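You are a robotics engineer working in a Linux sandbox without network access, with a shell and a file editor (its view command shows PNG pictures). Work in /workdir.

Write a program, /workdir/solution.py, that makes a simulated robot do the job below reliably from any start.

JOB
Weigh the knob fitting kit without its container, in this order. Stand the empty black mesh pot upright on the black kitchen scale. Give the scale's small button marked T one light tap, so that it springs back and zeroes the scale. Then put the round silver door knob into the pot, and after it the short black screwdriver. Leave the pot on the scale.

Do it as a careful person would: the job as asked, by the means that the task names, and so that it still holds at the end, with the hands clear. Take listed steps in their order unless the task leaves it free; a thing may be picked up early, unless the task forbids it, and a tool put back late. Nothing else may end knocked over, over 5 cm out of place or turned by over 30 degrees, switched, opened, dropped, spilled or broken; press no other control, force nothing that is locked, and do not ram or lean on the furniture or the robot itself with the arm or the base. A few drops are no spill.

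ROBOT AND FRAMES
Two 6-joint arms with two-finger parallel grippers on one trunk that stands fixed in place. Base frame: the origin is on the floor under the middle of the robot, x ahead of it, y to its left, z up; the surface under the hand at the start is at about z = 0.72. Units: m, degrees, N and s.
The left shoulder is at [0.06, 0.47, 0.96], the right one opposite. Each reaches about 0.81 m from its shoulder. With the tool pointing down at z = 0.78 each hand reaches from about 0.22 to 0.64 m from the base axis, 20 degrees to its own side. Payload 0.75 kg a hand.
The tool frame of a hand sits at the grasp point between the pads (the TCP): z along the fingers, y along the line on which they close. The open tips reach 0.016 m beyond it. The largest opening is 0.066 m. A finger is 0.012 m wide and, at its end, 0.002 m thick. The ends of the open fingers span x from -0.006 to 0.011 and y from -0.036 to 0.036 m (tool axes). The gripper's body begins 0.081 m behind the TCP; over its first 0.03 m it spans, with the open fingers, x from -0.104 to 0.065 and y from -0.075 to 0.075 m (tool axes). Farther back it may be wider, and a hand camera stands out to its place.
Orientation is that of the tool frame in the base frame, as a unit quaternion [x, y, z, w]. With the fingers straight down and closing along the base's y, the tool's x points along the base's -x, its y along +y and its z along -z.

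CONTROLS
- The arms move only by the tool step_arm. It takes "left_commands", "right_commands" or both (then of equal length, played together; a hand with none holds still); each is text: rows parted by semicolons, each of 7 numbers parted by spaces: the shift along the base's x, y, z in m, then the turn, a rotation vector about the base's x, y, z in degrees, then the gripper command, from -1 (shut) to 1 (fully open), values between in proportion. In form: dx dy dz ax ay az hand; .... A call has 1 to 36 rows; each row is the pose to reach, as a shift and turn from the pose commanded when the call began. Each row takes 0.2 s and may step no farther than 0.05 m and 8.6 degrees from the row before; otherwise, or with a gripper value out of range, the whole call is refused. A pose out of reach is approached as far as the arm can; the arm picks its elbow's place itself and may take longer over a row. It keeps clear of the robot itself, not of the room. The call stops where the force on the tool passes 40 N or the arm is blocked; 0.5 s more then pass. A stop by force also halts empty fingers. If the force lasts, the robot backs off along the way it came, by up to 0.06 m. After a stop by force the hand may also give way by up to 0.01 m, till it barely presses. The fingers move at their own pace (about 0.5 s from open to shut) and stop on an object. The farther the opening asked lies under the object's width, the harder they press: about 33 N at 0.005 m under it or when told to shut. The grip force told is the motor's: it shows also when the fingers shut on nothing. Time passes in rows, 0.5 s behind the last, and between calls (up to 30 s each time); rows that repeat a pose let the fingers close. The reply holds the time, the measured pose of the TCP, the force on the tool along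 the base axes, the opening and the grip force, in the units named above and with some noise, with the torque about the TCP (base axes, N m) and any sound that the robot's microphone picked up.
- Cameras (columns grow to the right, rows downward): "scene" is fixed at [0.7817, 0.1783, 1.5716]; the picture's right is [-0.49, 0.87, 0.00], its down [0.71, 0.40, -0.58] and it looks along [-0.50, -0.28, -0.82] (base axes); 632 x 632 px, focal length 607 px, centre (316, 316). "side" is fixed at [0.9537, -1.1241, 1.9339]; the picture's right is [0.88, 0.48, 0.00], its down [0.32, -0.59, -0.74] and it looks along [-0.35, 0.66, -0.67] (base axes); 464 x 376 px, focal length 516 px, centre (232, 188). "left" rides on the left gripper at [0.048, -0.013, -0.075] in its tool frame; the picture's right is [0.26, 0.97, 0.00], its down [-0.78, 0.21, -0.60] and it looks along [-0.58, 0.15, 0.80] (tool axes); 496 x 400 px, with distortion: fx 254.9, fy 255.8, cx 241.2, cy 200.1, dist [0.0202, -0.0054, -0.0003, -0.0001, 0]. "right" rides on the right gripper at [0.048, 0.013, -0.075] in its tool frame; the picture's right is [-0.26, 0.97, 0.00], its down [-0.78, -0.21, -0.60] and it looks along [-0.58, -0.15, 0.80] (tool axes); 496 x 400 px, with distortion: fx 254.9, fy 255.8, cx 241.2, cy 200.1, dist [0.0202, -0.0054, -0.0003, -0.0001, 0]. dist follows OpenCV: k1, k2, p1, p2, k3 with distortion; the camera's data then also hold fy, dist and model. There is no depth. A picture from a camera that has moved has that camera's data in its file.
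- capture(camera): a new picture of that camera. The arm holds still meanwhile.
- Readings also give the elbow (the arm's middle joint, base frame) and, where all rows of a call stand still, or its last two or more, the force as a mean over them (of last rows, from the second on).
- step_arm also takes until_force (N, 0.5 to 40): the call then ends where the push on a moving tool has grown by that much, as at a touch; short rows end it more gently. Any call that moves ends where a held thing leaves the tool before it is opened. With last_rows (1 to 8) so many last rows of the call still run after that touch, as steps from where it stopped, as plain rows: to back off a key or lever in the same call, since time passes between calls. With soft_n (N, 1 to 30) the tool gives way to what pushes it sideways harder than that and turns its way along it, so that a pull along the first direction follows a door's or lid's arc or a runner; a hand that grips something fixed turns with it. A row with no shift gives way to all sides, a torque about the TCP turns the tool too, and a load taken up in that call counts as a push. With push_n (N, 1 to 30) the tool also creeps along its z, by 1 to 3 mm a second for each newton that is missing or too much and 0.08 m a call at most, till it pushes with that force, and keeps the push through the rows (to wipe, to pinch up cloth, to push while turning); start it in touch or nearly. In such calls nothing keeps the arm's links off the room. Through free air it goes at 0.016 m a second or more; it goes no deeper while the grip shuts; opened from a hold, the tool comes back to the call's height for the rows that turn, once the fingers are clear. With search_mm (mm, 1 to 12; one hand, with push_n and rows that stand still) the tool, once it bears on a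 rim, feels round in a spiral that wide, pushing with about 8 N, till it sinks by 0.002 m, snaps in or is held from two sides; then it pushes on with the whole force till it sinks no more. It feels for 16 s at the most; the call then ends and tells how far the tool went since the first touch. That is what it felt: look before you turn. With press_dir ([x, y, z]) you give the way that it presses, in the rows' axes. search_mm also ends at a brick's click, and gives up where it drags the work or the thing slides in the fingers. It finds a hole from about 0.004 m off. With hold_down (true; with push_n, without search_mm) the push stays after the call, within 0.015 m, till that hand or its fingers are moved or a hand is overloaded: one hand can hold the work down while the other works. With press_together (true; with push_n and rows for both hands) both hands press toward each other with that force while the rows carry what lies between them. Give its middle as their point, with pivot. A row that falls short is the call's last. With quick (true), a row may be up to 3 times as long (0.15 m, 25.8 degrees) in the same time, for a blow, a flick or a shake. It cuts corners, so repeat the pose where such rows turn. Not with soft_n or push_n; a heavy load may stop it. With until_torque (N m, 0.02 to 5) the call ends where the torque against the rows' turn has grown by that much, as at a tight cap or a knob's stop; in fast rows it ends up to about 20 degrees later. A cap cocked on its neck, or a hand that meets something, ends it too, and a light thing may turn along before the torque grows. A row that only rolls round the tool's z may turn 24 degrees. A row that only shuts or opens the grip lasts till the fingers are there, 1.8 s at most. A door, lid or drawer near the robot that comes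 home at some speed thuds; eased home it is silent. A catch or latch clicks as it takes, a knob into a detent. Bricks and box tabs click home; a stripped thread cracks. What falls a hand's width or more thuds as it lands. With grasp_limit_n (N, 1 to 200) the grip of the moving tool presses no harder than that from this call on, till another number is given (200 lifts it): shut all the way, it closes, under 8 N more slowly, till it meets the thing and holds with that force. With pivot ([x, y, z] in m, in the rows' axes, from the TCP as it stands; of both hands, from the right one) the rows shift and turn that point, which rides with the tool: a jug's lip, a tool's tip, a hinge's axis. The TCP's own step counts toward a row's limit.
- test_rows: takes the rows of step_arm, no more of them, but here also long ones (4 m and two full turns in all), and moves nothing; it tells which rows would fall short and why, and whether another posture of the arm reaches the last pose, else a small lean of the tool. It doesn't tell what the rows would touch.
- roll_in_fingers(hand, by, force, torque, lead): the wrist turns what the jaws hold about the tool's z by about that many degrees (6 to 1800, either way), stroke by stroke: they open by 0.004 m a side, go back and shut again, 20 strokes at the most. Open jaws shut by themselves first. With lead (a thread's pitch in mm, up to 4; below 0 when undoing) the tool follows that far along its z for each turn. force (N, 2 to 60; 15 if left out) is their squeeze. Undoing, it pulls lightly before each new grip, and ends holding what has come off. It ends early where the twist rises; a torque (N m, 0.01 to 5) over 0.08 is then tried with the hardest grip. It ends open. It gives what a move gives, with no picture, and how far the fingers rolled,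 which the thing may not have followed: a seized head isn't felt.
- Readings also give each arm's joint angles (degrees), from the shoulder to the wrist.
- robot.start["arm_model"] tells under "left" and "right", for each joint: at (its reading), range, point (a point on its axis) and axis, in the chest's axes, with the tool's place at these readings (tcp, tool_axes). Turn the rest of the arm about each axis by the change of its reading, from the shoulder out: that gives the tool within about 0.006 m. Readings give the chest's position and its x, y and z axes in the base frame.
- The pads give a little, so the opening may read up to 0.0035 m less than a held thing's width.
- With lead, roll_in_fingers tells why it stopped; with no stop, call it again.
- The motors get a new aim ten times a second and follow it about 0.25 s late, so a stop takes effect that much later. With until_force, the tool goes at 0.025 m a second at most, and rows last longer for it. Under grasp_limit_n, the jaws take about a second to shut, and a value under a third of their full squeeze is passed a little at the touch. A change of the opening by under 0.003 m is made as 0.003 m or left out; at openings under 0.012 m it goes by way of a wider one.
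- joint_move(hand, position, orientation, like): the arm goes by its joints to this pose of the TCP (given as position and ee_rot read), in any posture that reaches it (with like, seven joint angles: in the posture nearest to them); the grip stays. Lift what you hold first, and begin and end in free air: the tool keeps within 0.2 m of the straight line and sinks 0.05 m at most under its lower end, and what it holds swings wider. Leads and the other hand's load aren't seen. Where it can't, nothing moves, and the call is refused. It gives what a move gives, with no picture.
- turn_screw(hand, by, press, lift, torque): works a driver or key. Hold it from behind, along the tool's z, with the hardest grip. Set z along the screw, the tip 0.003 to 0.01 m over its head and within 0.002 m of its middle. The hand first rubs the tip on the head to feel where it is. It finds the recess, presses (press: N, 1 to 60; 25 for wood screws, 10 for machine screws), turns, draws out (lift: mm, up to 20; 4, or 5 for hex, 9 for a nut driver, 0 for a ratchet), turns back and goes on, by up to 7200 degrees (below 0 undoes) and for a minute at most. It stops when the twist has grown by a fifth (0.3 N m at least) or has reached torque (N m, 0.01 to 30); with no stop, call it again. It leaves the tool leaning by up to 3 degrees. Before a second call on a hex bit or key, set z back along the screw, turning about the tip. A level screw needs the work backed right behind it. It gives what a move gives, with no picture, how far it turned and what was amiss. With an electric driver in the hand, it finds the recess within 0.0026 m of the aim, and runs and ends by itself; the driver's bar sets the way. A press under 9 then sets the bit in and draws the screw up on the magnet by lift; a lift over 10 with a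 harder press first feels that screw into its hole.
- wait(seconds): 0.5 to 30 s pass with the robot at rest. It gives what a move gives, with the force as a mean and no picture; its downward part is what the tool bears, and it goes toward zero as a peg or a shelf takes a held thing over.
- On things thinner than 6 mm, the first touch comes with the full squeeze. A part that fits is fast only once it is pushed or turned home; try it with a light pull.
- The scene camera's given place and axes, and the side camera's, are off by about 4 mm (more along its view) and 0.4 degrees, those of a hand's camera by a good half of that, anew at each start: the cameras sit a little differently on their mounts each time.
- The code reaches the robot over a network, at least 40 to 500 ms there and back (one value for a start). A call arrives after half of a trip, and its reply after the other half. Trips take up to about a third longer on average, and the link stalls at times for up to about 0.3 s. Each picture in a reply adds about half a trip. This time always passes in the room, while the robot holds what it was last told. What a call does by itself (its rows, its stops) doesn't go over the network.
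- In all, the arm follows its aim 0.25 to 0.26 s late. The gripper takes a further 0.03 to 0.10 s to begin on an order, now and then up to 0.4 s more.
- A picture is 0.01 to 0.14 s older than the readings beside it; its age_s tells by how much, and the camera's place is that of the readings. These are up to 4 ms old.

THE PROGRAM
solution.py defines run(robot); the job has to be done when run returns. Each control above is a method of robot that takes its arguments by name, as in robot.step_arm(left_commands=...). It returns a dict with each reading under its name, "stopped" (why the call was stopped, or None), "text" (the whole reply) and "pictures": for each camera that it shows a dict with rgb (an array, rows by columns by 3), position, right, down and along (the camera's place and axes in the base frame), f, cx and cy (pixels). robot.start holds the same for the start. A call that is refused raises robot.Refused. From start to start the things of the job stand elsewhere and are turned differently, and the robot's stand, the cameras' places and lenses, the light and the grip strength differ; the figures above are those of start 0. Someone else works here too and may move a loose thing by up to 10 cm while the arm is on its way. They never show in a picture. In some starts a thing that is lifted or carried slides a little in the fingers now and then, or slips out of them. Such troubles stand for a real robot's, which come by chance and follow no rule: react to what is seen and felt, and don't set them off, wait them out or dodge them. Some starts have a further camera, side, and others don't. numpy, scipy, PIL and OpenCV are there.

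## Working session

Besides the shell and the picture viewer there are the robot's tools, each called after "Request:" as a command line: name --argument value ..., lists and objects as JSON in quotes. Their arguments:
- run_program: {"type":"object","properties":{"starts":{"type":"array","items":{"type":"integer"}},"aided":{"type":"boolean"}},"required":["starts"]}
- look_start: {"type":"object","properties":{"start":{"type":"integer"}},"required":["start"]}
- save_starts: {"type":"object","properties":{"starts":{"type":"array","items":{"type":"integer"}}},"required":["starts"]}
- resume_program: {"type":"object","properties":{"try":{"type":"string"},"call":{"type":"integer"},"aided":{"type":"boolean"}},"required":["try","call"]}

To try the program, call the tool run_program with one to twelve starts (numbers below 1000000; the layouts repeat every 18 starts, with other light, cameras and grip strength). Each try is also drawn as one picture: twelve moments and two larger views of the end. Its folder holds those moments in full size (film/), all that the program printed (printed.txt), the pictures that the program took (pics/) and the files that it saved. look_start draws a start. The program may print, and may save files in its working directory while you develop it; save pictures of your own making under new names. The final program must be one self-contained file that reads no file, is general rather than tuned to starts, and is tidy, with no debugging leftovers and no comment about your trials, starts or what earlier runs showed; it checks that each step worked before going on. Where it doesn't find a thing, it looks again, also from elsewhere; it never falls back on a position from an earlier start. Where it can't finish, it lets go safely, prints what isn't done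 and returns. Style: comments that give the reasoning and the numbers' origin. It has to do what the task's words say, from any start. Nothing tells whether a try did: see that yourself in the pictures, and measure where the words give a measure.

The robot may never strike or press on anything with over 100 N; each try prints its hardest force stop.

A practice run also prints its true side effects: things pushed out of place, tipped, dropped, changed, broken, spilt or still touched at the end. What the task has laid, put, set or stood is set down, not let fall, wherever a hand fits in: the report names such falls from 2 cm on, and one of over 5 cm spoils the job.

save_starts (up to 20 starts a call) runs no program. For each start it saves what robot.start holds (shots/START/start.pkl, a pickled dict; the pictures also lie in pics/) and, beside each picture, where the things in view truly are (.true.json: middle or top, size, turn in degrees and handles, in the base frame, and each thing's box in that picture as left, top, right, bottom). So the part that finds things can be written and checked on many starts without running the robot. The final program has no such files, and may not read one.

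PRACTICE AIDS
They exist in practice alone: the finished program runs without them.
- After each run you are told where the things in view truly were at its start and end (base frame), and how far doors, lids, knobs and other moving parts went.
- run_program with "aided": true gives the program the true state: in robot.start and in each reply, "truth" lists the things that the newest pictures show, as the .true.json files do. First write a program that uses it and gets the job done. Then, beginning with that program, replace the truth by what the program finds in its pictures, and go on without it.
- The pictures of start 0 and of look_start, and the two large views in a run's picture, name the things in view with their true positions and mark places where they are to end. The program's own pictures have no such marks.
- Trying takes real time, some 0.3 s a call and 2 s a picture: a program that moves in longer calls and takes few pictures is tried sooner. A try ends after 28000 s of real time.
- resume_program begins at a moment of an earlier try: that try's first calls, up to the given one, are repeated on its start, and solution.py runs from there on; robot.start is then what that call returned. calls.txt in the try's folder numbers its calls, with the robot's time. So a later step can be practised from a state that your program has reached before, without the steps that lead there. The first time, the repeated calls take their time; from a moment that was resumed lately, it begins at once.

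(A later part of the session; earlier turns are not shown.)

```bash
cd /workdir && cat src/a_geometry.py src/b_views.py src/c_things.py
```

```text
"""Weigh a door knob and a screwdriver in a mesh pot on a kitchen scale."""
import copy
import dataclasses
import functools
import itertools
from collections import namedtuple

import cv2
import numpy as np
from scipy.ndimage import map_coordinates, maximum_filter
from scipy.optimize import least_squares
from scipy.spatial.transform import Rotation

# ---------------------------------------------------------------- kinematics

UP = np.array([0.0, 0.0, 1.0])
SHOULDER = {"left": np.array([0.06, 0.47, 0.96]), "right": np.array([0.06, -0.47, 0.96])}
# Link lengths from the robot's arm model; the upper arm is cranked by 11.3 degrees.
UPPER_ARM, FOREARM, WRIST_TO_TCP, CRANK = 0.3059, 0.3, 0.1998, np.radians(11.31)
# The wrist reaches 0.606 m, but the straighter the elbow, the more force the joints' friction
# seems to be: 35 N at this reach, and from 0.585 m on enough to stop the arm in free air.
REACH = 0.574
# So much more is left unused wherever there is a choice.
SPARE = 0.02
# The middle of the fingertips' end edge in the tool frame, measured in the hand cameras.
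FINGERTIPS = np.array([0.0037, 0.0, 0.016])


def unit(vectors):
    return vectors / np.linalg.norm(vectors, axis=-1, keepdims=True)


def dot(first, second):
    return (first * second).sum(axis=-1)


def turn_y(angle):
    c, s = np.cos(angle), np.sin(angle)
    return np.array([[c, 0, s], [0, 1, 0], [-s, 0, c]])


def turn_z(angle):
    c, s = np.cos(angle), np.sin(angle)
    return np.array([[c, -s, 0], [s, c, 0], [0, 0, 1]])


def level(angle):
    """The horizontal unit vector with this heading."""
    return np.array([np.cos(angle), np.sin(angle), 0.0])


def bearing(side, point):
    """The heading from an arm's shoulder to a point."""
    away = point - SHOULDER[side]
    return np.arctan2(away[1], away[0])


def hand_axes(heading, lean=0.0):
    """Tool axes with the jaws closing across the heading and the camera looking along it.

    The fingers point down, and forward along the heading by the lean.
    """
    return turn_z(heading) @ turn_y(np.pi - lean)


def forward(side, joints):
    """The TCP and the tool's axes at six joint angles."""
    waist = turn_z(joints[0])
    forearm = waist @ turn_y(joints[1] + joints[2])
    axes = forearm @ turn_z(joints[3]) @ turn_y(joints[4]) @ turn_z(joints[5])
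    elbow = SHOULDER[side] + UPPER_ARM * (waist @ turn_y(joints[1] + CRANK))[:, 2]
    return elbow + FOREARM * forearm[:, 2] + WRIST_TO_TCP * axes[:, 2], axes


def wrist_from_shoulder(side, tcp, axes):
    return tcp - WRIST_TO_TCP * axes[:, 2] - SHOULDER[side]


def inverse(side, tcp, axes):
    """The joint angles for a tool pose, with the elbow up and the wrist bent down."""
    wrist = wrist_from_shoulder(side, tcp, axes)
    cosine = (wrist @ wrist - UPPER_ARM**2 - FOREARM**2) / (2 * UPPER_ARM * FOREARM)
    bend = np.arccos(np.clip(cosine, -1, 1))
    waist = np.arctan2(wrist[1], wrist[0])
    upper = (np.arctan2(np.hypot(wrist[0], wrist[1]), wrist[2])
             - np.arctan2(FOREARM * np.sin(bend), UPPER_ARM + FOREARM * np.cos(bend)))
    hand = (turn_z(waist) @ turn_y(upper + bend)).T @ axes
    return np.array([waist, upper - CRANK, bend + CRANK, np.arctan2(hand[1, 2], hand[0, 2]),
                     np.arccos(np.clip(hand[2, 2], -1, 1)), np.arctan2(hand[2, 1], -hand[2, 0])])


def tcp_for(tips, axes):
    return tips - axes @ FINGERTIPS


def ease(side, tips, axes):
    """How well a pose keeps off full stretch, the joints' stops and a straight wrist.

    1 is ample, and under 0 is too near. The stops are in the robot's arm model.
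    """
    tcp = tcp_for(tips, axes)
    _, shoulder, elbow, forearm, wrist, roll = np.degrees(inverse(side, tcp, axes))
    return min((REACH - np.linalg.norm(wrist_from_shoulder(side, tcp, axes))) / 0.02,
               (65 - shoulder) / 5, (160 - elbow) / 10, (140 - abs(forearm)) / 90,
               (wrist - 18) / 15, (120 - wrist) / 10, (165 - abs(roll)) / 90, 1.0)


def pulled_in(side, tips, axes, spare=0.0):
    """The fingertips' place, drawn level toward the shoulder until so much of the reach is spare."""
    wrist = wrist_from_shoulder(side, tcp_for(tips, axes), axes)
    excess = np.hypot(wrist[0], wrist[1]) - np.sqrt((REACH - spare)**2 - wrist[2]**2)
    return tips - max(excess, 0.0) * unit(wrist * [1, 1, 0])


def turn_between(first, second):
    """The rotation vector, in base axes, that takes the first axes to the second."""
    return Rotation.from_matrix(second @ first.T).as_rotvec()



# ---------------------------------------------------------------- cameras

# The hand cameras' nominal place and rotation vector (degrees) in the tool frame,
# from the cameras' data and the tool readings beside them.
MOUNTS = {"left": ([0.04776, -0.01253, -0.07477], [-31.144, -23.955, 72.452]),
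          "right": ([0.04780, 0.01258, -0.07529], [-25.667, -33.379, 100.805])}
# Sections of the wedge-shaped fingers, measured in the pictures: tool z, lowest x, highest x
# on the inner and on the outer face, and how far the outer face lies outside the opening.
FINGER_SECTIONS = [(0.016, -0.0015, 0.0087, 0.0087, 0.002), (-0.029, -0.018, 0.0197, 0.0172, 0.024),
                   (-0.043, -0.023, 0.023, 0.019, 0.026), (-0.052, -0.027, 0.032, 0.031, 0.027),
                   (-0.072, -0.034, 0.034, 0.034, 0.050)]


def finger_corners(opening, side):
    """The four corners of each section of one finger (side -1 or 1), in the tool frame."""
    return np.array([[[x, side * (opening / 2 + y), z] for x, y in ((low, 0), (inner, 0), (outer, thick), (low, thick))]
                     for z, low, inner, outer, thick in FINGER_SECTIONS])


def sample(image, pixels, outside=0.0):
    return map_coordinates(image, [pixels[..., 1], pixels[..., 0]], order=1, cval=outside)


class View:
    """A picture with its camera's geometry and the images that the searches work on."""

    def __init__(self, picture):
        self.eye = np.array(picture["position"], float)
        axes = np.array([picture["right"], picture["down"], picture["along"]], float).T
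        self.axes = Rotation.from_matrix(axes).as_matrix()
        self.focal = np.array([picture["f"], picture.get("fy", picture["f"])])
        self.centre = np.array([picture["cx"], picture["cy"]])
        self.radial = np.array(picture.get("dist", [0.0, 0.0]), float)[:2]
        self.rgb = picture["rgb"]
        colour = cv2.GaussianBlur(self.rgb.astype(np.float32), (0, 0), 0.8)
        self.scale = None   # the scale's place, once it is known
        self.images = {
            # The root evens out the contrast of edges in light and in shade.
            "light": np.sqrt(colour.mean(axis=2)),
            # The logarithm brings out black things against the black scale.
            "shadows": 10 * np.log(colour.mean(axis=2) + 10),
            # Red over blue sets the wood off from grey, black and silver things in any light.
            # The added 25 keeps the grain of black pixels from counting as colour, and the
            # factor makes a clear edge as high a step as in the first image.
            "warmth": 16 * np.log((colour[..., 0] + 25) / (colour[..., 2] + 25))}
        # Half of each keeps a dark thing's edge from being taken for its shadow's.
        self.images["both"] = (self.images["light"] + self.images["warmth"]) / 2
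        self.slopes = {}
        self.hidden = np.ones(colour.shape[:2], np.float32)
        self.hidden[2:-2, 2:-2] = 0

    def project(self, points):
        local = (points - self.eye) @ self.axes
        flat = local[..., :2] / np.maximum(local[..., 2:], 1e-3)
        radius2 = np.minimum((flat**2).sum(axis=-1, keepdims=True), 2.0)   # beyond the corners
        return flat * (1 + self.radial[0] * radius2 + self.radial[1] * radius2**2) * self.focal + self.centre

    def sees(self, points):
        return sample(self.hidden, self.project(points), 1.0) == 0

    def pixels_per_metre(self, point):
        return self.focal[0] / np.linalg.norm(point - self.eye)

    def trace(self, outline):
        """An outline's pixels and its unit normals in the picture, toward the rising side."""
        pixels = self.project(outline.points)
        normals = unit((self.project(outline.points + 1e-4 * outline.tangents) - pixels)[:, ::-1] * [1, -1])
        toward = self.project(outline.points + 1e-4 * outline.rising) - pixels
        return pixels, normals * np.where(dot(normals, toward) < 0, -1, 1)[:, None]

    def hide(self, points):
        """Mask the convex body with these corners, and 4 pixels round it."""
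        hull = cv2.convexHull(np.clip(self.project(points), -4000, 4000).astype(np.int32))
        cv2.fillConvexPoly(self.hidden, hull, 1.0)
        cv2.polylines(self.hidden, [hull], True, 1.0, 8)

    def hide_fingers(self, tcp, axes, opening):
        for finger in (-1, 1):
            corners = tcp + finger_corners(opening, finger) @ axes.T
            for pair in zip(corners, corners[1:]):
                self.hide(np.concatenate(pair))


class HandView(View):
    """A hand camera's picture, placed by the arm's calibration, with the fingers masked."""

    def __init__(self, picture, side, opening, offsets, mount):
        super().__init__(picture)
        self.side = side
        self.nominal = np.array(MOUNTS[side][0])
        self.turn = Rotation.from_rotvec(MOUNTS[side][1], degrees=True).as_matrix()
        tool = self.axes @ self.turn.T
        self.joints = inverse(side, self.eye - tool @ self.nominal, tool)
        self.place(offsets, mount)
        self.border = self.hidden.copy()
        self.hide_fingers(*forward(side, self.joints + offsets), opening)

    def place(self, offsets, mount):
        tcp, tool = forward(self.side, self.joints + offsets)
        self.eye, self.axes = tcp + tool @ (self.nominal + mount), tool @ self.turn
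        return self


# ---------------------------------------------------------------- fitting outlines to edges

# Points on a thing's edges, the edges' directions, the side on which the image rises,
# and whether the point shows from where the camera is.
Outline = namedtuple("Outline", "points tangents rising shown")
# The step in an image that counts as a full edge, and the least that counts at all:
# the things' faintest true edges are steps of 2, the cameras' grain makes steps of up to 0.4.
FULL_EDGE, LEAST_EDGE = 1.8, 0.7


def join(*outlines):
    return Outline(*(np.concatenate(parts) for parts in zip(*outlines)))


def edge_shifts(view, channel, pixels, normals, reach):
    """How far along each normal the steepest rise lies, and where a clear one was found."""
    image = view.images[channel]
    steps = np.arange(-reach, reach + 0.01, 0.25)
    line = pixels[:, None] + steps[:, None] * normals[:, None]
    rise = sample(image, line + 0.75 * normals[:, None]) - sample(image, line - 0.75 * normals[:, None])
    rise[sample(view.hidden, line, 1.0) > 0] = 0
    best = rise.argmax(axis=1)
    peak = np.take_along_axis(rise, np.clip(best[:, None] + [-1, 0, 1], 0, len(steps) - 1), axis=1)
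    return steps[best], (peak[:, 1] > LEAST_EDGE) & (best > 0) & (best < len(steps) - 1) & (peak.min(axis=1) > 0)


def edge_scores(view, channel, pixels, normals, blur):
    """How well outlines (any leading axes) lie on rising edges, from 0 to 1 for each."""
    blur = round(2 * blur) / 2
    if (channel, blur) not in view.slopes:
        # A step of height h has a slope of 0.4 h / blur once blurred.
        smooth = cv2.GaussianBlur(view.images[channel], (0, 0), blur)
        view.slopes[channel, blur] = np.gradient(smooth * np.hypot(blur, 1.0) / 0.4)
    rows, columns = view.slopes[channel, blur]
    index = np.rint(pixels).astype(int)
    u = np.clip(index[..., 0], 0, rows.shape[1] - 1)
    v = np.clip(index[..., 1], 0, rows.shape[0] - 1)
    seen = view.hidden[v, u] == 0
    # What slopes along the outline, not across it, is another thing's edge.
    across = columns[v, u] * normals[..., 0] + rows[v, u] * normals[..., 1]
    along = columns[v, u] * normals[..., 1] - rows[v, u] * normals[..., 0]
    total = (np.clip((across - 0.5 * np.abs(along)) / FULL_EDGE, -0.3, 1) * seen).sum(axis=-1)
    return total / np.maximum(seen.sum(axis=-1), 0.6 * seen.shape[-1])


def robust(errors, scale):
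    """Residuals for Cauchy's loss, which shrugs off wrong edges."""
    return np.sign(errors) * scale * np.sqrt(np.log1p((errors / scale)**2))


def fit_edges(model, channel, start, expected, spread, reaches):
    """Fit parameters so that outlines lie on the edges near them.

    model(values) gives a list of (view, outline); expected and spread are what is known
    beforehand. Returns the values, the share of the points in view that lie within
    1.5 pixels of an edge, and the share of all points that are in view.
    """
    values = np.array(start, float)
    for reach in reaches:
        targets = []
        for view, outline in model(values):
            pixels, normals = view.trace(outline)
            shifts, found = edge_shifts(view, channel, pixels, normals, reach)
            targets.append((pixels + shifts[:, None] * normals, normals, found & outline.shown))

        def misfit(trial):
            errors = np.concatenate([dot(view.project(outline.points) - edge, normals)[found]
                                     for (view, outline), (edge, normals, found) in zip(model(trial), targets)])
            # Neighbouring points err alike, so each counts as if it were good to only 1.5 pixels.
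            return np.concatenate([robust(errors, reach / 4) / 1.5, (trial - expected) / spread])

        values = least_squares(misfit, values, x_scale=spread, max_nfev=10).x
    hits, seen = [], []
    for view, outline in model(values):
        shifts, found = edge_shifts(view, channel, *view.trace(outline), 3)
        hits.append((found & (np.abs(shifts) <= 1.5))[outline.shown])
        seen.append(view.sees(outline.points)[outline.shown])
    hits, seen = np.concatenate(hits), np.concatenate(seen)
    return values, (hits & seen).sum() / max(seen.sum(), 1), seen.mean()


# ---------------------------------------------------------------- the things

# A place is six numbers: a thing's origin and the direction of its axis. All sizes were
# measured in the hand cameras' pictures.
BENCH = 0.72
# The scale's origin is the middle of its top; its axis runs from the display to the pan.
SCALE_HALF, SCALE_CORNER, SCALE_HEIGHT = (0.1093, 0.0843), 0.020, 0.018
DISPLAY, DISPLAY_HALF = np.array([-0.0859, 0.0, 0.0004]), (0.0123, 0.0303)
BUTTON, BUTTON_TRAVEL = np.array([-0.086, -0.055, 0.003]), 0.002
PAN, PAN_HALF = np.array([0.018, 0.0, 0.0]), 0.070
# The pot's and the knob's origins are the middles of their feet. The knob stands on its head.
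POT_RADIUS, POT_HEIGHT, POT_WALL, POT_FLOOR = 0.039, 0.098, 0.003, 0.003
# A profile lists radii by their distance along the axis.
POT_PROFILE = np.array([(0.0, POT_RADIUS), (POT_HEIGHT, POT_RADIUS)])
KNOB_RADIUS, KNOB_HEIGHT, KNOB_BRIM, STEM_RADIUS = 0.016, 0.028, 0.0055, 0.0079
KNOB_PROFILE = np.array([(0.0, 0.013), (0.002, KNOB_RADIUS), (0.005, KNOB_RADIUS), (0.012, 0.006),
                         (KNOB_HEIGHT, STEM_RADIUS)])
# The screwdriver's origin is the middle of its handle; its axis runs to the tip.
DRIVER_PROFILE = np.array([(-0.026, 0.004), (-0.0215, 0.0145), (-0.018, 0.017), (-0.014, 0.0173),
                           (-0.001, 0.0168), (0.006, 0.0155), (0.016, 0.0123), (0.023, 0.0133),
                           (0.026, 0.0105), (0.0274, 0.0028), (0.064, 0.0028), (0.0676, 0.0005)])


def upright(point):
    return np.concatenate([point, UP])


def lies(place):
    return place[5] < 0.5


def scale_frame(place):
    return turn_z(np.arctan2(place[4], place[3]))


def on_scale(place, points):
    """Points given in the scale's own frame, in the base frame."""
    return place[:3] + points @ scale_frame(place).T


def spokes(axis, count):
    """Unit vectors all round an axis."""
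    first = unit(np.cross(axis, [0.6, 0.48, 0.64]))   # any direction that no axis here takes
    angles = np.arange(count)[:, None] * 2 * np.pi / count
    return np.cos(angles) * first + np.sin(angles) * np.cross(axis, first)


def hoop(place, eye, along, radius, count, section=(1e-5, 1e-5), inner=False):
    """The outer or inner edge of a ring round a thing's axis, as it shows from the eye.

    The section holds the half width and half height of the ring's oval cross-section.
    """
    axis = unit(place[3:])
    outward = spokes(axis, count)
    middle = place[:3] + along * axis + radius * outward
    tangents = np.cross(axis, outward)
    rising = unit(np.cross(tangents, middle - eye))
    rising *= np.where((dot(rising, outward) < 0) != inner, -1, 1)[:, None]
    wide, high = section[0] * dot(rising, outward), section[1] * (rising @ axis)
    bulge = (section[0] * wide[:, None] * outward + section[1] * high[:, None] * axis) / np.hypot(wide, high)[:, None]
    return Outline(middle + bulge, tangents, rising, np.ones(count, bool))


def flanks(place, eye, profile, stations):
    """The two side edges of a turned shape at these distances along its axis."""
    axis = unit(place[3:])
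    radius = np.interp(stations, *profile.T)
    slope = (np.interp(stations + 0.001, *profile.T) - np.interp(stations - 0.001, *profile.T)) / 0.002
    middle = place[:3] + stations[:, None] * axis
    rays = unit(middle - eye)
    sideways = np.cross(axis, rays)
    # The edge lies where the surface's normal is square to the ray.
    cosine = slope * (rays @ axis) / np.linalg.norm(sideways, axis=1)
    shown, cosine = np.abs(cosine) < 0.8, np.clip(cosine, -0.8, 0.8)[:, None]
    edges = []
    for side in (-1, 1):
        outward = cosine * np.cross(unit(sideways), axis) + side * np.sqrt(1 - cosine**2) * unit(sideways)
        edges.append(Outline(middle + radius[:, None] * outward, axis + slope[:, None] * outward,
                             outward - slope[:, None] * axis, shown))
    return join(*edges)


@functools.cache
def rounded_box(half, corner, spacing):
    """Points round a rectangle with rounded corners, and their outward directions."""
    points, outward = [], []
    for quarter in range(4):
        out, along = level(quarter * np.pi / 2), level((quarter + 1) * np.pi / 2)
        depth, length = half[quarter % 2], half[1 - quarter % 2] - max(corner, 0.002)
        for shift in np.linspace(-length, length, int(2 * length / spacing) + 1):
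            points.append(depth * out + shift * along)
            outward.append(out)
        for angle in np.radians([15, 35, 55, 75]) if corner else []:
            outward.append(level(quarter * np.pi / 2 + angle))
            points.append((depth - corner) * out + length * along + corner * outward[-1])
    return np.array(points), np.array(outward)


def scale_outline(place, eye, rough=False):
    """The top's rounded edge, which shows 1.9 mm below the top, and the pale display.

    On the near side the scale's flank and shadow blur the edge, so that is for rough searches.
    """
    rim, outward = rounded_box(SCALE_HALF, SCALE_CORNER, 0.008)
    window, out_of_window = rounded_box(DISPLAY_HALF, 0, 0.003)
    points = on_scale(place, np.concatenate([rim - 0.0019 * UP, window + DISPLAY]))
    rising = np.concatenate([outward, -out_of_window]) @ scale_frame(place).T
    shown = (dot(eye - points, rising) < 0.01) | (np.arange(len(points)) >= len(rim)) | rough
    return Outline(points, np.cross(UP, rising), rising, shown)


def aslant(place, eye):
    """The sine of the angle between a thing's axis and the line of sight."""
    return np.linalg.norm(np.cross(unit(place[3:]), unit(place[:3] - eye)))


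def off_axis(place, eye, points, along):
    """How far from a thing's axis the rays through the points pass that height on it."""
    axis, rays = unit(place[3:]), points - eye
    centre = place[:3] + along * axis
    return np.linalg.norm(eye + rays * ((centre - eye) @ axis / (rays @ axis))[:, None] - centre, axis=1)


def pot_outline(place, eye, rough=False):
    """Both edges of the rim, the outer edge of the foot and, if seen from the side, the mesh wall's edges."""
    rim = (place, eye, POT_HEIGHT - 0.004, POT_RADIUS + 0.0002, 48, (0.0016, 0.004))
    # Where the black floor lies behind the rim, the rim's edges don't show.
    edges = [edge._replace(shown=off_axis(place, eye, edge.points, 0.005) > POT_RADIUS + 0.004)
             for edge in (hoop(*rim), hoop(*rim, inner=True))]
    wall = flanks(place, eye, POT_PROFILE, np.r_[0.045:0.087:0.0015])
    return join(*edges, hoop(place, eye, 0.0035, POT_RADIUS, 40, (0.0015, 0.005)),
                wall._replace(shown=wall.shown & (aslant(place, eye) > 0.72)))


def fallen_knob_outline(place, eye):
    """The upper side of the stem and of the head's edge."""
    axis = unit(place[3:])
    stem = flanks(place, eye, np.array([(0.012, 0.0043), (KNOB_HEIGHT, 0.0067)]), np.r_[0.014:0.027:0.0015])
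    clear = (off_axis(place, eye, stem.points, 0.003) > KNOB_RADIUS) | ((eye - place[:3]) @ axis > 0.003)
    end = hoop(place, eye, KNOB_HEIGHT, STEM_RADIUS, 24)
    # A face mirrors the room, not the wood, if it is turned about midway between the eye and the sky.
    upper = spokes(axis, 36) @ unit(UP + unit(eye - place[:3])) > 0.35
    return join(stem._replace(shown=stem.shown & clear),
                end._replace(shown=(end.rising @ axis > 0.4) & (spokes(axis, 24)[:, 2] > 0)),
                *(hoop(place, eye, 0.003, 0.0135, 36, (0.002, 0.003), inner)._replace(shown=upper) for inner in (False, True)))


def knob_outline(place, eye, rough=False):
    """The brim and the stem's end: the faces that look up show grey, the others mirror the wood."""
    if lies(place):
        return fallen_knob_outline(place, eye)
    brim = hoop(place, eye, KNOB_BRIM, KNOB_RADIUS - 0.001, 40)
    end = hoop(place, eye, KNOB_HEIGHT, STEM_RADIUS, 20)
    clear = np.min([off_axis(place, eye, brim.points, along) for along in np.linspace(0.012, KNOB_HEIGHT, 5)], axis=0)
    # The end shows against the wood, and against the stem's own side, but not against the brim.
    return join(brim._replace(shown=clear > STEM_RADIUS + 0.001),
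                end._replace(shown=off_axis(place, eye, end.points, KNOB_BRIM) > KNOB_RADIUS))


def driver_outline(place, eye, rough=False):
    """The black handle and the black end of the shaft.

    The end gets many points for its size: it tells the way round, and other dark things lack it.
    """
    axis, sine = unit(place[3:]), aslant(place, eye)
    neck = flanks(place, eye, DRIVER_PROFILE, np.r_[0.010:0.020:0.003])
    parts = [flanks(place, eye, DRIVER_PROFILE, np.r_[-0.016:0.009:0.003, 0.0545:0.0655:0.001]),
             neck._replace(shown=neck.shown & (sine > 0.9))]
    for along, radius, rounding, way in ((-0.0178, 0.0095, 0.0078, -1), (0.023, 0.0092, 0.004, 1)):
        end = hoop(place, eye, along, radius, 24, (rounding, rounding))
        # Only the arc that bounds the handle's end shows.
        parts.append(end._replace(shown=way * (end.rising @ axis) > 0.1 * sine))
    return join(*parts)


@dataclasses.dataclass(frozen=True, eq=False)
class Thing:
    """A thing as it rests on the bench."""
    name: str
    profile: np.ndarray
    height: float       # of its origin over the bench
    pitch: float        # of its axis over the level, in degrees
    outline: object
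    channel: str        # the image in which that outline shows
    proof: float        # the least score that proves it: midway between true and false finds
    blob: tuple = ()    # the radius and the height of the spot it makes on the bench
    shade: tuple = ()   # the range of that spot's brightness over that of the wood around it

    def axis(self, heading):
        return np.cos(np.radians(self.pitch)) * level(heading) + np.sin(np.radians(self.pitch)) * UP


SCALE = Thing("scale", None, SCALE_HEIGHT, 0, scale_outline, "light", 0.6)
POT = Thing("pot", POT_PROFILE, 0.0, 90, pot_outline, "shadows", 0.4, (POT_RADIUS, 0.003), (0.0, 0.85))
KNOB = Thing("knob", KNOB_PROFILE, 0.0, 90, knob_outline, "warmth", 0.5, (KNOB_RADIUS, 0.012), (0.7, 1.5))
# On its side, the knob rests on its head's edge and its stem's end.
FALLEN_KNOB = dataclasses.replace(KNOB, height=0.0163, pitch=-19, blob=(0.02, 0.012), shade=(0.6, 1.5))
# The screwdriver rests on its handle's belly and collar.
DRIVER = Thing("screwdriver", DRIVER_PROFILE, 0.016, -6.5, driver_outline, "both", 0.48, (0.02, 0.016), (0.0, 0.8))


def solid_points(thing, place):
    """Points all over a turned thing."""
    stations = np.linspace(thing.profile[0, 0], thing.profile[-1, 0], 24)[:, None, None]
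    rings = stations * place[3:] + np.interp(stations, *thing.profile.T) * spokes(place[3:], 12)
    return place[:3] + rings.reshape(-1, 3)


def over_scale(scale, points):
    return (np.abs((points - scale[:3]) @ scale_frame(scale))[..., :2] < SCALE_HALF).all(axis=-1)


def outline_in(view, thing, place, rough=False):
    """A thing's outline in a view. Against the scale's top, even black things show lighter."""
    outline = thing.outline(place, view.eye, rough)
    if thing is SCALE or view.scale is None:
        return outline
    rays = outline.points - view.eye
    dark = over_scale(view.scale, view.eye + rays * (view.scale[2] - view.eye[2]) / rays[:, 2:])
    return outline._replace(rising=np.where(dark[:, None], -outline.rising, outline.rising))
```

```bash
cd /workdir && cat src/d_find.py src/e_arm.py src/f_calib.py
```

```text
# ---------------------------------------------------------------- finding things

# A thing's place, how well its outline lies on edges there (0 to 1), and the share of it in view.
Sighting = namedtuple("Sighting", "place score in_view")


def blobs(view, thing, low, high, count):
    """The points of the bench between two corners where a blob of the thing's size stands out."""
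    cell = thing.blob[0] / 6
    x, y = np.meshgrid(*(np.arange(a - 12 * cell, b + 12 * cell, cell) for a, b in zip(low, high)), indexing="ij")
    points = np.dstack([x, y, np.full(x.shape, BENCH + thing.blob[1])])
    seen = view.sees(points).astype(np.float32)
    flat = sample(view.images[thing.channel], view.project(points)) * seen

    def mean(cells):
        return cv2.GaussianBlur(flat, (0, 0), cells) / (cv2.GaussianBlur(seen, (0, 0), cells) + 1e-6)

    # Broad edges and corners stand out less than a blob that differs from all its sides.
    middle, around = mean(3), mean(2)
    sides = [np.roll(np.where(seen > 0, around, np.nan), (round(12 * way[0]), round(12 * way[1])), (0, 1))
             for way in map(level, np.arange(8) * np.pi / 4)]
    contrast = np.nan_to_num(np.sort(sides, axis=0)[2] - middle) * seen
    contrast[:12], contrast[-12:], contrast[:, :12], contrast[:, -12:] = 0, 0, 0, 0
    peaks = (contrast == maximum_filter(contrast, 9)) & (contrast > LEAST_EDGE)
    return points[peaks][np.argsort(-contrast[peaks])[:count]]


def best_shift(view, thing, place, reach, step):
    """The score and place where the outline lies best on edges, shifted sideways within the reach."""
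    span = np.arange(-reach, reach + step / 2, step)
    shifts = np.stack(np.meshgrid(span, span, [0.0]), axis=-1).reshape(-1, 3)
    outline = outline_in(view, thing, place, rough=True)
    pixels = view.project(outline.points[outline.shown] + shifts[:, None])
    scores = edge_scores(view, thing.channel, pixels, view.trace(outline)[1][outline.shown],
                         max(1.0, 0.6 * step * view.pixels_per_metre(place[:3])))
    return scores.max(), place + [*shifts[scores.argmax()], 0, 0, 0]


def on_wood(view, thing, place):
    """The share of wood in a band 4 to 9 mm outside a thing's silhouette, the scale apart.

    This tells a loose thing from a like-shaped part of a larger one. Wood is from 1.5 to 7.5
    warmer than a black or silver thing.
    """
    def outside(points):
        hull = cv2.convexHull(np.clip(view.project(points), -4000, 4000).astype(np.int32))
        mask = cv2.fillConvexPoly(np.ones(view.hidden.shape, np.uint8), hull, 0)
        return cv2.distanceTransform(mask, cv2.DIST_L2, 3) / view.pixels_per_metre(place[:3])

    away, warmth = outside(solid_points(thing, place)), view.images["warmth"]
    corners = np.array([[x, y, 0] for x in (-1, 1) for y in (-1, 1)]) * [*SCALE_HALF, 0]
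    band = (away > 0.004) & (away < 0.009) & (view.hidden == 0) & (outside(on_scale(view.scale, corners)) > 0.008)
    inside = (away == 0) & (view.hidden == 0)
    if not band.any() or not inside.any():
        return 0.0
    step = warmth[band] - np.percentile(warmth[inside], 20)
    return ((step > 1.5) & (step < 7.5)).mean()


def refine(view, thing, place, reach, height=0.0005, tilt=0.002):
    """Fit a thing that is known to within the reach; its height and tilt may give as told."""
    turn = max(tilt, 0.2) if lies(place) else tilt
    spread = np.array([0.02, 0.02, height, turn, turn, tilt])
    pixels = max(reach * view.pixels_per_metre(place[:3]), 3)
    values, _, in_view = fit_edges(lambda trial: [(view, outline_in(view, thing, trial))],
                                   thing.channel, place, place, spread, np.geomspace(pixels, 2.5, 4))
    place = np.concatenate([values[:3], unit(values[3:])])
    outline = outline_in(view, thing, place)
    pixels, normals = view.trace(outline)
    # The shapes are known to about half a millimetre.
    blur = max(1.0, 0.0006 * view.pixels_per_metre(place[:3]))
    score = edge_scores(view, thing.channel, pixels[outline.shown], normals[outline.shown], blur)
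    return Sighting(place, score if thing in (SCALE, POT) else score * on_wood(view, thing, place), in_view)


def shade(view, thing, place):
    """The brightness of a thing's blob over that of the wood around it."""
    middle = np.array([*place[:2], BENCH + thing.blob[1]])
    ring = thing.blob[0] * spokes(UP, 24)
    inside, outside = (sample(view.images["light"], view.project(points[view.sees(points)]))
                       for points in (middle + 0.55 * ring, middle + 1.8 * ring))
    return np.median(inside) / np.percentile(outside, 70) if len(inside) and len(outside) else np.nan


def search(view, thing, low, high):
    """Sightings of a thing on the bench between two corners, the best first."""
    axes = [thing.axis(heading) for heading in np.radians(np.arange(0, 360, 10))] if thing.pitch < 90 else [UP]
    if thing is SCALE:
        # A lamp's glare can whiten half of its top, so it is tried everywhere, not just at dark blobs.
        step = 0.011
        seeds = np.mgrid[low[0] + 7 * step:high[0]:14 * step, low[1] + 7 * step:high[1]:14 * step].reshape(2, -1).T
    else:
        step = thing.blob[0] / 6
        seeds = blobs(view, thing, low, high, 8 if len(axes) > 1 else 30)
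    guesses = [best_shift(view, thing, np.array([*seed[:2], BENCH + thing.height, *axis]), 7 * step, step)
               for axis in axes for seed in seeds]
    tried, sightings = [], []
    for score, place in sorted(guesses, key=lambda guess: -guess[0]):
        if len(tried) == 5 or score < 0.15:
            break
        if (all(np.linalg.norm(place[:3] - other[:3]) > 4 * step or place[3:] @ other[3:] < 0.9 for other in tried)
                and (thing is SCALE or thing.shade[0] < shade(view, thing, place) < thing.shade[1])):
            tried.append(place)
            sightings.append(refine(view, thing, place, 1.5 * step))
    return sorted(sightings, key=lambda sighting: -sighting.score)


def sight(view, thing, place, reach, height=0.0005, share=0.35):
    """The thing's place if it shows within the reach and the height of where it is expected, else None.

    At least that share of it must be in view.
    """
    step = 3 / view.pixels_per_metre(place[:3])
    # From one turn to the next, a lying thing's far end moves by about a step.
    turns = np.arange(-0.25, 0.25, step / 0.05) if lies(place) else [0.0]
    guesses = [best_shift(view, thing, np.concatenate([place[:3] + rise * UP, turn_z(turn) @ place[3:]]), reach, step)
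               for turn in turns for rise in (-height, 0.0, height)]
    guesses.sort(key=lambda guess: -guess[0])
    best = max((refine(view, thing, guess, 1.5 * step, height) for _, guess in guesses[:2]),
               key=lambda sighting: sighting.score)
    return best.place if best.score > thing.proof and best.in_view > share else None


def read_display(view, scale):
    """The display seen square on, at 0.5 mm a pixel, from 0 (blank) to 1 (ink); None if it is hidden."""
    down, right = np.mgrid[-0.0105:0.0106:0.0005, -0.028:0.0281:0.0005]
    points = on_scale(scale, DISPLAY - np.dstack([down, right, 0 * down]))
    light = sample(view.images["light"], view.project(points))
    blank, ink = np.percentile(light, [75, 2])
    if not view.sees(points).all() or blank - ink < FULL_EDGE:
        return None
    return np.clip((blank - light) / (blank - ink), 0, 1).astype(np.float32)


def shows_zero(display):
    """Whether the text is as short as "0 g", which is 26 mm wide; each further digit adds 11 mm."""
    return np.ptp(np.flatnonzero(display.max(axis=0) > 0.5)) * 0.0005 < 0.0315


def same_reading(first, second):
    """Whether two views of the display agree in every stroke, once lined up."""
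    first, second = (cv2.GaussianBlur(display, (0, 0), 1.5) for display in (first, second))
    return min(np.abs(np.roll(first, (down, right), (0, 1)) - second).max()
               for down in range(-3, 4) for right in range(-3, 4)) < 0.4


def knob_in_pot(view, pot):
    """Where the knob stands from the pot's foot, or None. It shows through the mesh, pale on the black floor."""
    span = np.arange(-0.021, 0.0211, 0.002)
    shifts = np.stack(np.meshgrid(span, span, [POT_FLOOR]), axis=-1).reshape(-1, 3)
    shifts = shifts[np.linalg.norm(shifts[:, :2], axis=1) < POT_RADIUS - KNOB_RADIUS]

    def disc(radius, height):
        return pot[:3] + height * UP + np.concatenate([part * radius * spokes(UP, 12) for part in (0.4, 0.6, 0.8)])

    knob = np.concatenate([disc(KNOB_RADIUS, KNOB_BRIM), disc(STEM_RADIUS, KNOB_HEIGHT)[::3]])
    light = sample(view.images["light"], view.project(knob + shifts[:, None])).mean(axis=1)
    floor = np.median(sample(view.images["light"], view.project(disc(POT_RADIUS, POT_FLOOR))))
    # The knob stands out by 1.3 or more, the sheen of the bare floor by up to 0.6.
    return shifts[light.argmax()] if light.max() - floor > 0.9 else None


# ---------------------------------------------------------------- arms

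MAX_OPENING = 0.066
# Joint errors under this are left alone: the motors wobble by about as much.
JOINT_SLACK = np.radians([0.05, 0.15, 0.15, 0.2, 0.15, 0.3])

# What a hand holds: its place in the tool's axes from the fingertips, and the grasp that took it.
Load = namedtuple("Load", "thing held grasp")


class Setback(Exception):
    """A step went wrong in a way that another try may mend."""


def friction_lag(joints):
    """What the joints rest short of their aim after moving the negative (first row) and the positive way.

    Measured as reading less command, in degrees. The shoulder's friction grows with what it lifts.
    """
    elbow = UPPER_ARM * np.sin(joints[1] + CRANK)
    wrist = elbow + FOREARM * np.sin(joints[1] + joints[2])
    return np.radians([[0.17, 1.0 + 4.0 * elbow + 1.6 * wrist, 0.85, 0.1, 0.25, 0.15],
                       [-0.17, 0.19, 0.0, -0.1, -0.25, -0.1]])


class Arm:
    """One arm, steered by its fingertips' true place, with its joints' friction fed forward."""

    def __init__(self, robot, side):
        self.robot, self.side = robot, side
        self.offsets = np.zeros(6)   # true joint angles less their readings
        self.mount = np.zeros(3)     # true camera place less the given one, in tool axes
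        self.sag = np.zeros(6)       # what the joints have lately lagged beyond their friction
        self.opening = MAX_OPENING
        self.load = None
        self.note(robot.start)
        # Rows count from the pose last commanded, which no reply tells: None while it isn't known.
        self.command = None
        self.goal = self.pose()

    def note(self, reply):
        axes = Rotation.from_quat(reply[self.side + "_ee_rot"]).as_matrix()
        self.joints = inverse(self.side, np.array(reply[self.side + "_position"]), axes)
        self.width = reply[self.side + "_grip_width"]

    def pose(self):
        """Where the fingertips and the tool's axes truly are."""
        tcp, axes = forward(self.side, self.joints + self.offsets)
        return tcp + axes @ FINGERTIPS, axes

    def miss(self):
        """Where the fingertips are from where they were sent."""
        return self.pose()[0] - self.goal[0]

    def joints_for(self, tips, axes):
        return inverse(self.side, tcp_for(tips, axes), axes)

    def route(self, start, end):
        """Poses along a straight line between two, a row apart, starting and ending gently.

        The hand turns as it would if the joints went evenly: so the wrist never straightens
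        on the way, and its last joint keeps off its stops. Rows of more than 24 mm or 5 degrees
        on average would put so much torque on the motors that it counts as a collision.
        """
        first, last = self.joints_for(*start), self.joints_for(*end)
        count = int(max(np.linalg.norm(end[0] - start[0]) / 0.024, np.abs(last - first).max() / np.radians(5))) + 2
        parts = (1 - np.cos(np.pi * np.arange(1, count) / count)) / 2
        return [(start[0] + part * (end[0] - start[0]), forward(self.side, first + part * (last - first))[1])
                for part in parts] + [end]

    def commands_for(self, poses):
        """The commands that bring the fingertips to these poses, and the joints' readings then."""
        wanted = self.joints.copy()
        lag = self.joints - inverse(self.side, *self.command)
        commands = []
        for pose in poses:
            change = self.joints_for(*pose) - self.offsets - wanted
            moves = np.abs(change) > JOINT_SLACK
            wanted[moves] += change[moves]
            lag = np.where(moves, np.where(change < 0, *friction_lag(wanted)) + self.sag, lag)
            joints = wanted - lag
            joints[2] = max(joints[2], CRANK + np.radians(12))   # never quite stretched
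            commands.append(forward(self.side, joints))
        return commands, wanted

    def play(self, rows):
        """Send rows of shifts and turns; tells why the call ended early, or None."""
        grip = 2 * self.opening / MAX_OPENING - 1
        text = ";".join(" ".join(f"{value:.5f}" for value in (*row, grip)) for row in rows)
        reply = self.robot.step_arm(**{self.side + "_commands": text})
        self.note(reply)
        return reply["stopped"] or ("a pose was out of reach" if "out of reach" in reply["text"] else None)

    def send(self, commands):
        """Play the commands, in as many rows and calls as they need."""
        path, last = [], self.command
        for tcp, axes in commands:
            # A row may step 0.05 m and 8.6 degrees, so longer steps are split.
            turn = turn_between(last[1], axes)
            count = int(max(np.linalg.norm(tcp - last[0]) / 0.049, np.linalg.norm(turn) / 0.148)) + 1
            path += [(last[0] + part * (tcp - last[0]), Rotation.from_rotvec(part * turn).as_matrix() @ last[1])
                     for part in np.arange(1, count + 1) / count]
            last = (tcp, axes)
        for first in range(0, len(path), 36):
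            batch, start, self.command = path[first:first + 36], self.command, None
            stopped = self.play([[*(tcp - start[0]), *np.degrees(turn_between(start[1], axes))] for tcp, axes in batch])
            if stopped:
                raise Setback(f"the {self.side} arm {stopped}")
            self.command = batch[-1]

    def follow(self, poses):
        """Go through these poses in one sweep."""
        commands, wanted = self.commands_for(poses)
        self.send(commands)
        self.goal = poses[-1]
        # Only a little of each error is taken up, since most of it is wobble.
        self.sag += 0.15 * np.clip(self.joints - wanted, -0.01, 0.01)

    def settle(self, within):
        """In free air: correct until the fingertips are within this distance of their goal."""
        for _ in range(4):
            if np.linalg.norm(self.miss()) < within:
                break
            self.follow([self.goal])

    def lift(self, height):
        tips, axes = self.goal
        self.follow(self.route(self.goal, (pulled_in(self.side, tips + height * UP, axes), axes)))

    def lower(self, tips):
        """Go down in a line, in ever shorter steps; False if something bore the hand or its load first.

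        The force readings are mostly friction, so a touch is told by the hand's lagging.
        In free air it ends within 4 mm of its goal; 6 mm are a push of about 12 N.
        """
        (start, axes), drop = self.goal, self.goal[0][2] - tips[2]
        for height in (0.085, 0.068, 0.052, 0.037, 0.025, 0.016, 0.009, 0.004, 0.0):
            if height < drop - 0.004:
                self.follow([(tips + height / drop * (start - tips), axes)])
                if self.miss()[2] > 0.006:
                    self.follow([(self.pose()[0], axes)])
                    return False
        return True

    def transfer(self, tips, axes):
        """Swing through free air by the joints; after that the command is known exactly."""
        joints = self.joints_for(tips, axes) - self.offsets
        command = forward(self.side, joints - friction_lag(joints).mean(axis=0))
        # The left arm's joints count mirrored, and the readings hold a third joint that is fixed.
        mirror = [-1, 1, 1, -1, 1, -1] if self.side == "left" else 1
        self.command = None
        self.note(self.robot.joint_move(
            hand=self.side, position=command[0].tolist(),
            orientation=Rotation.from_matrix(command[1]).as_quat().tolist(),
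            like=np.insert(np.degrees(joints * mirror), 2, 0.0).tolist()))
        self.command, self.goal = command, (tips, axes)

    def regain(self, height):
        """After a stop: go straight up into free air by plain shifts, and take a known command."""
        tips, axes = self.pose()
        target = pulled_in(self.side, np.array([*tips[:2], max(height, tips[2])]), axes)
        count = int(np.linalg.norm(target - tips) / 0.015) + 1
        self.play([[*(part * (target - tips)), 0, 0, 0] for part in np.arange(1, count + 1) / count])
        self.transfer(target, axes)

    def grip(self, opening):
        """Set the jaws and wait for them; a row that only moves them lasts till they are there."""
        self.opening = opening
        self.send([self.command] * 2)

    def let_go(self, opening):
        self.load = None
        self.grip(opening)

    def check_load(self):
        """The thinnest thing, the pot's mesh, holds the jaws 2 mm apart."""
        if self.load and self.width < 0.001:
            name, self.load = self.load.thing.name, None
            raise Setback(f"the {name} slipped out of the hand")


# ---------------------------------------------------------------- calibration

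def finger_outline(shift):
    """The open fingers' edges that stand against the background, in the tool frame."""
    points, tangents, rising = [], [], []
    for side in (-1, 1):
        low = FINGERTIPS + [-0.0049, side * MAX_OPENING / 2, 0]
        high = FINGERTIPS + [0.0049, side * MAX_OPENING / 2, 0]
        # Where each edge starts, how it runs and which side of it is open: fitted to pictures.
        for start, run, open_side in (
                (low, 0.04 * np.array([-0.37, 0.11 * side, -1]), [-1, -side, 0]),
                (high + [0, 0.002 * side, 0], 0.03 * np.array([0.19, 0.49 * side, -1]), [1, 0.2 * side, 0.5]),
                (low, high - low, [0, -side, 0])):
            for part in np.linspace(0.1, 0.9, 12):
                points.append(start + part * run)
                tangents.append(unit(run))
                rising.append(open_side)
    return Outline(np.array(points) + shift, np.array(tangents), np.array(rising, float), np.ones(len(points), bool))


def fit_mount(views):
    """The camera's shift on its mount, from where the open fingers show, and the fit's support."""
    bare = [copy.copy(view) for view in views]
    for view in bare:
        view.hidden, view.eye, view.axes = view.border, view.nominal, view.turn
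    return fit_edges(lambda shift: [(view, finger_outline(-shift)) for view in bare], "light",
                     np.zeros(3), np.zeros(3), np.full(3, 0.002), (14, 8, 4, 3))[:2]


def match_scale(view, scale):
    """Points of the scale with their pixels and normals, found with the camera left free.

    None if the scale doesn't show well enough.
    """
    free = copy.copy(view)

    def model(values):
        free.axes = view.axes @ Rotation.from_rotvec(values[:3]).as_matrix()
        free.eye = view.eye + values[3:]
        return [(free, outline)]

    # The hand's angle errs by up to 6 degrees, and its place by as much as 4 more would make.
    outline = scale_outline(scale, view.eye, rough=True)
    steps = np.radians(np.arange(-10.5, 11, 1.5))
    turns = np.array([[a, b, c] for a in steps for b in steps for c in steps[2:-2]])
    rays = np.einsum("nj,tkj->tnk", (outline.points - view.eye) @ view.axes,
                     view.axes @ Rotation.from_rotvec(-turns).as_matrix())
    scores = edge_scores(view, "light", view.project(view.eye + rays), view.trace(outline)[1], 5.0)
    spread = np.array([0.06, 0.06, 0.06, 0.012, 0.012, 0.012])
    values = fit_edges(model, "light", [*turns[scores.argmax()], 0, 0, 0], np.zeros(6), spread, (16, 10))[0]
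    outline = scale_outline(scale, view.eye)
    values, support, in_view = fit_edges(model, "light", values, np.zeros(6), spread, (8, 5, 3))
    if support < 0.7 or in_view < 0.5:
        return None
    pixels, normals = model(values)[0][0].trace(outline)
    shifts, found = edge_shifts(free, "light", pixels, normals, 2.5)
    found &= outline.shown
    return view, ((outline.points - scale[:3]) @ scale_frame(scale))[found], (pixels + shifts[:, None] * normals)[found], normals[found]


def fit_offsets(matches, scale, mounts):
    """Both arms' joint offsets and the scale's place that explain all matches, and the misfit.

    The scale's place came from another camera, so it may give by that camera's error.
    """
    def unpack(values):
        return (dict(zip(SHOULDER, values[:12].reshape(2, 6))),
                np.concatenate([scale[:3] + [*values[12:14], 0], turn_z(values[14]) @ scale[3:]]))

    def errors(values):
        offsets, place = unpack(values)
        return np.concatenate([
            dot(view.place(offsets[view.side], mounts[view.side]).project(on_scale(place, points)) - pixels, normals)
            for view, points, pixels, normals in matches])

    # The wrist's joints make most of the hand's error in angle.
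    spread = np.array([*np.radians([1.2, 0.6, 0.6, 2.5, 2.5, 2.5] * 2), 0.01, 0.01, np.radians(1.5)])
    values = np.zeros(15)
    for tolerance in (20.0, 1.0):
        values = least_squares(lambda trial: np.concatenate([robust(errors(trial), tolerance) / 1.5, trial / spread]),
                               values, x_scale=spread).x
    return *unpack(values), np.percentile(np.abs(errors(values)), 80)
```

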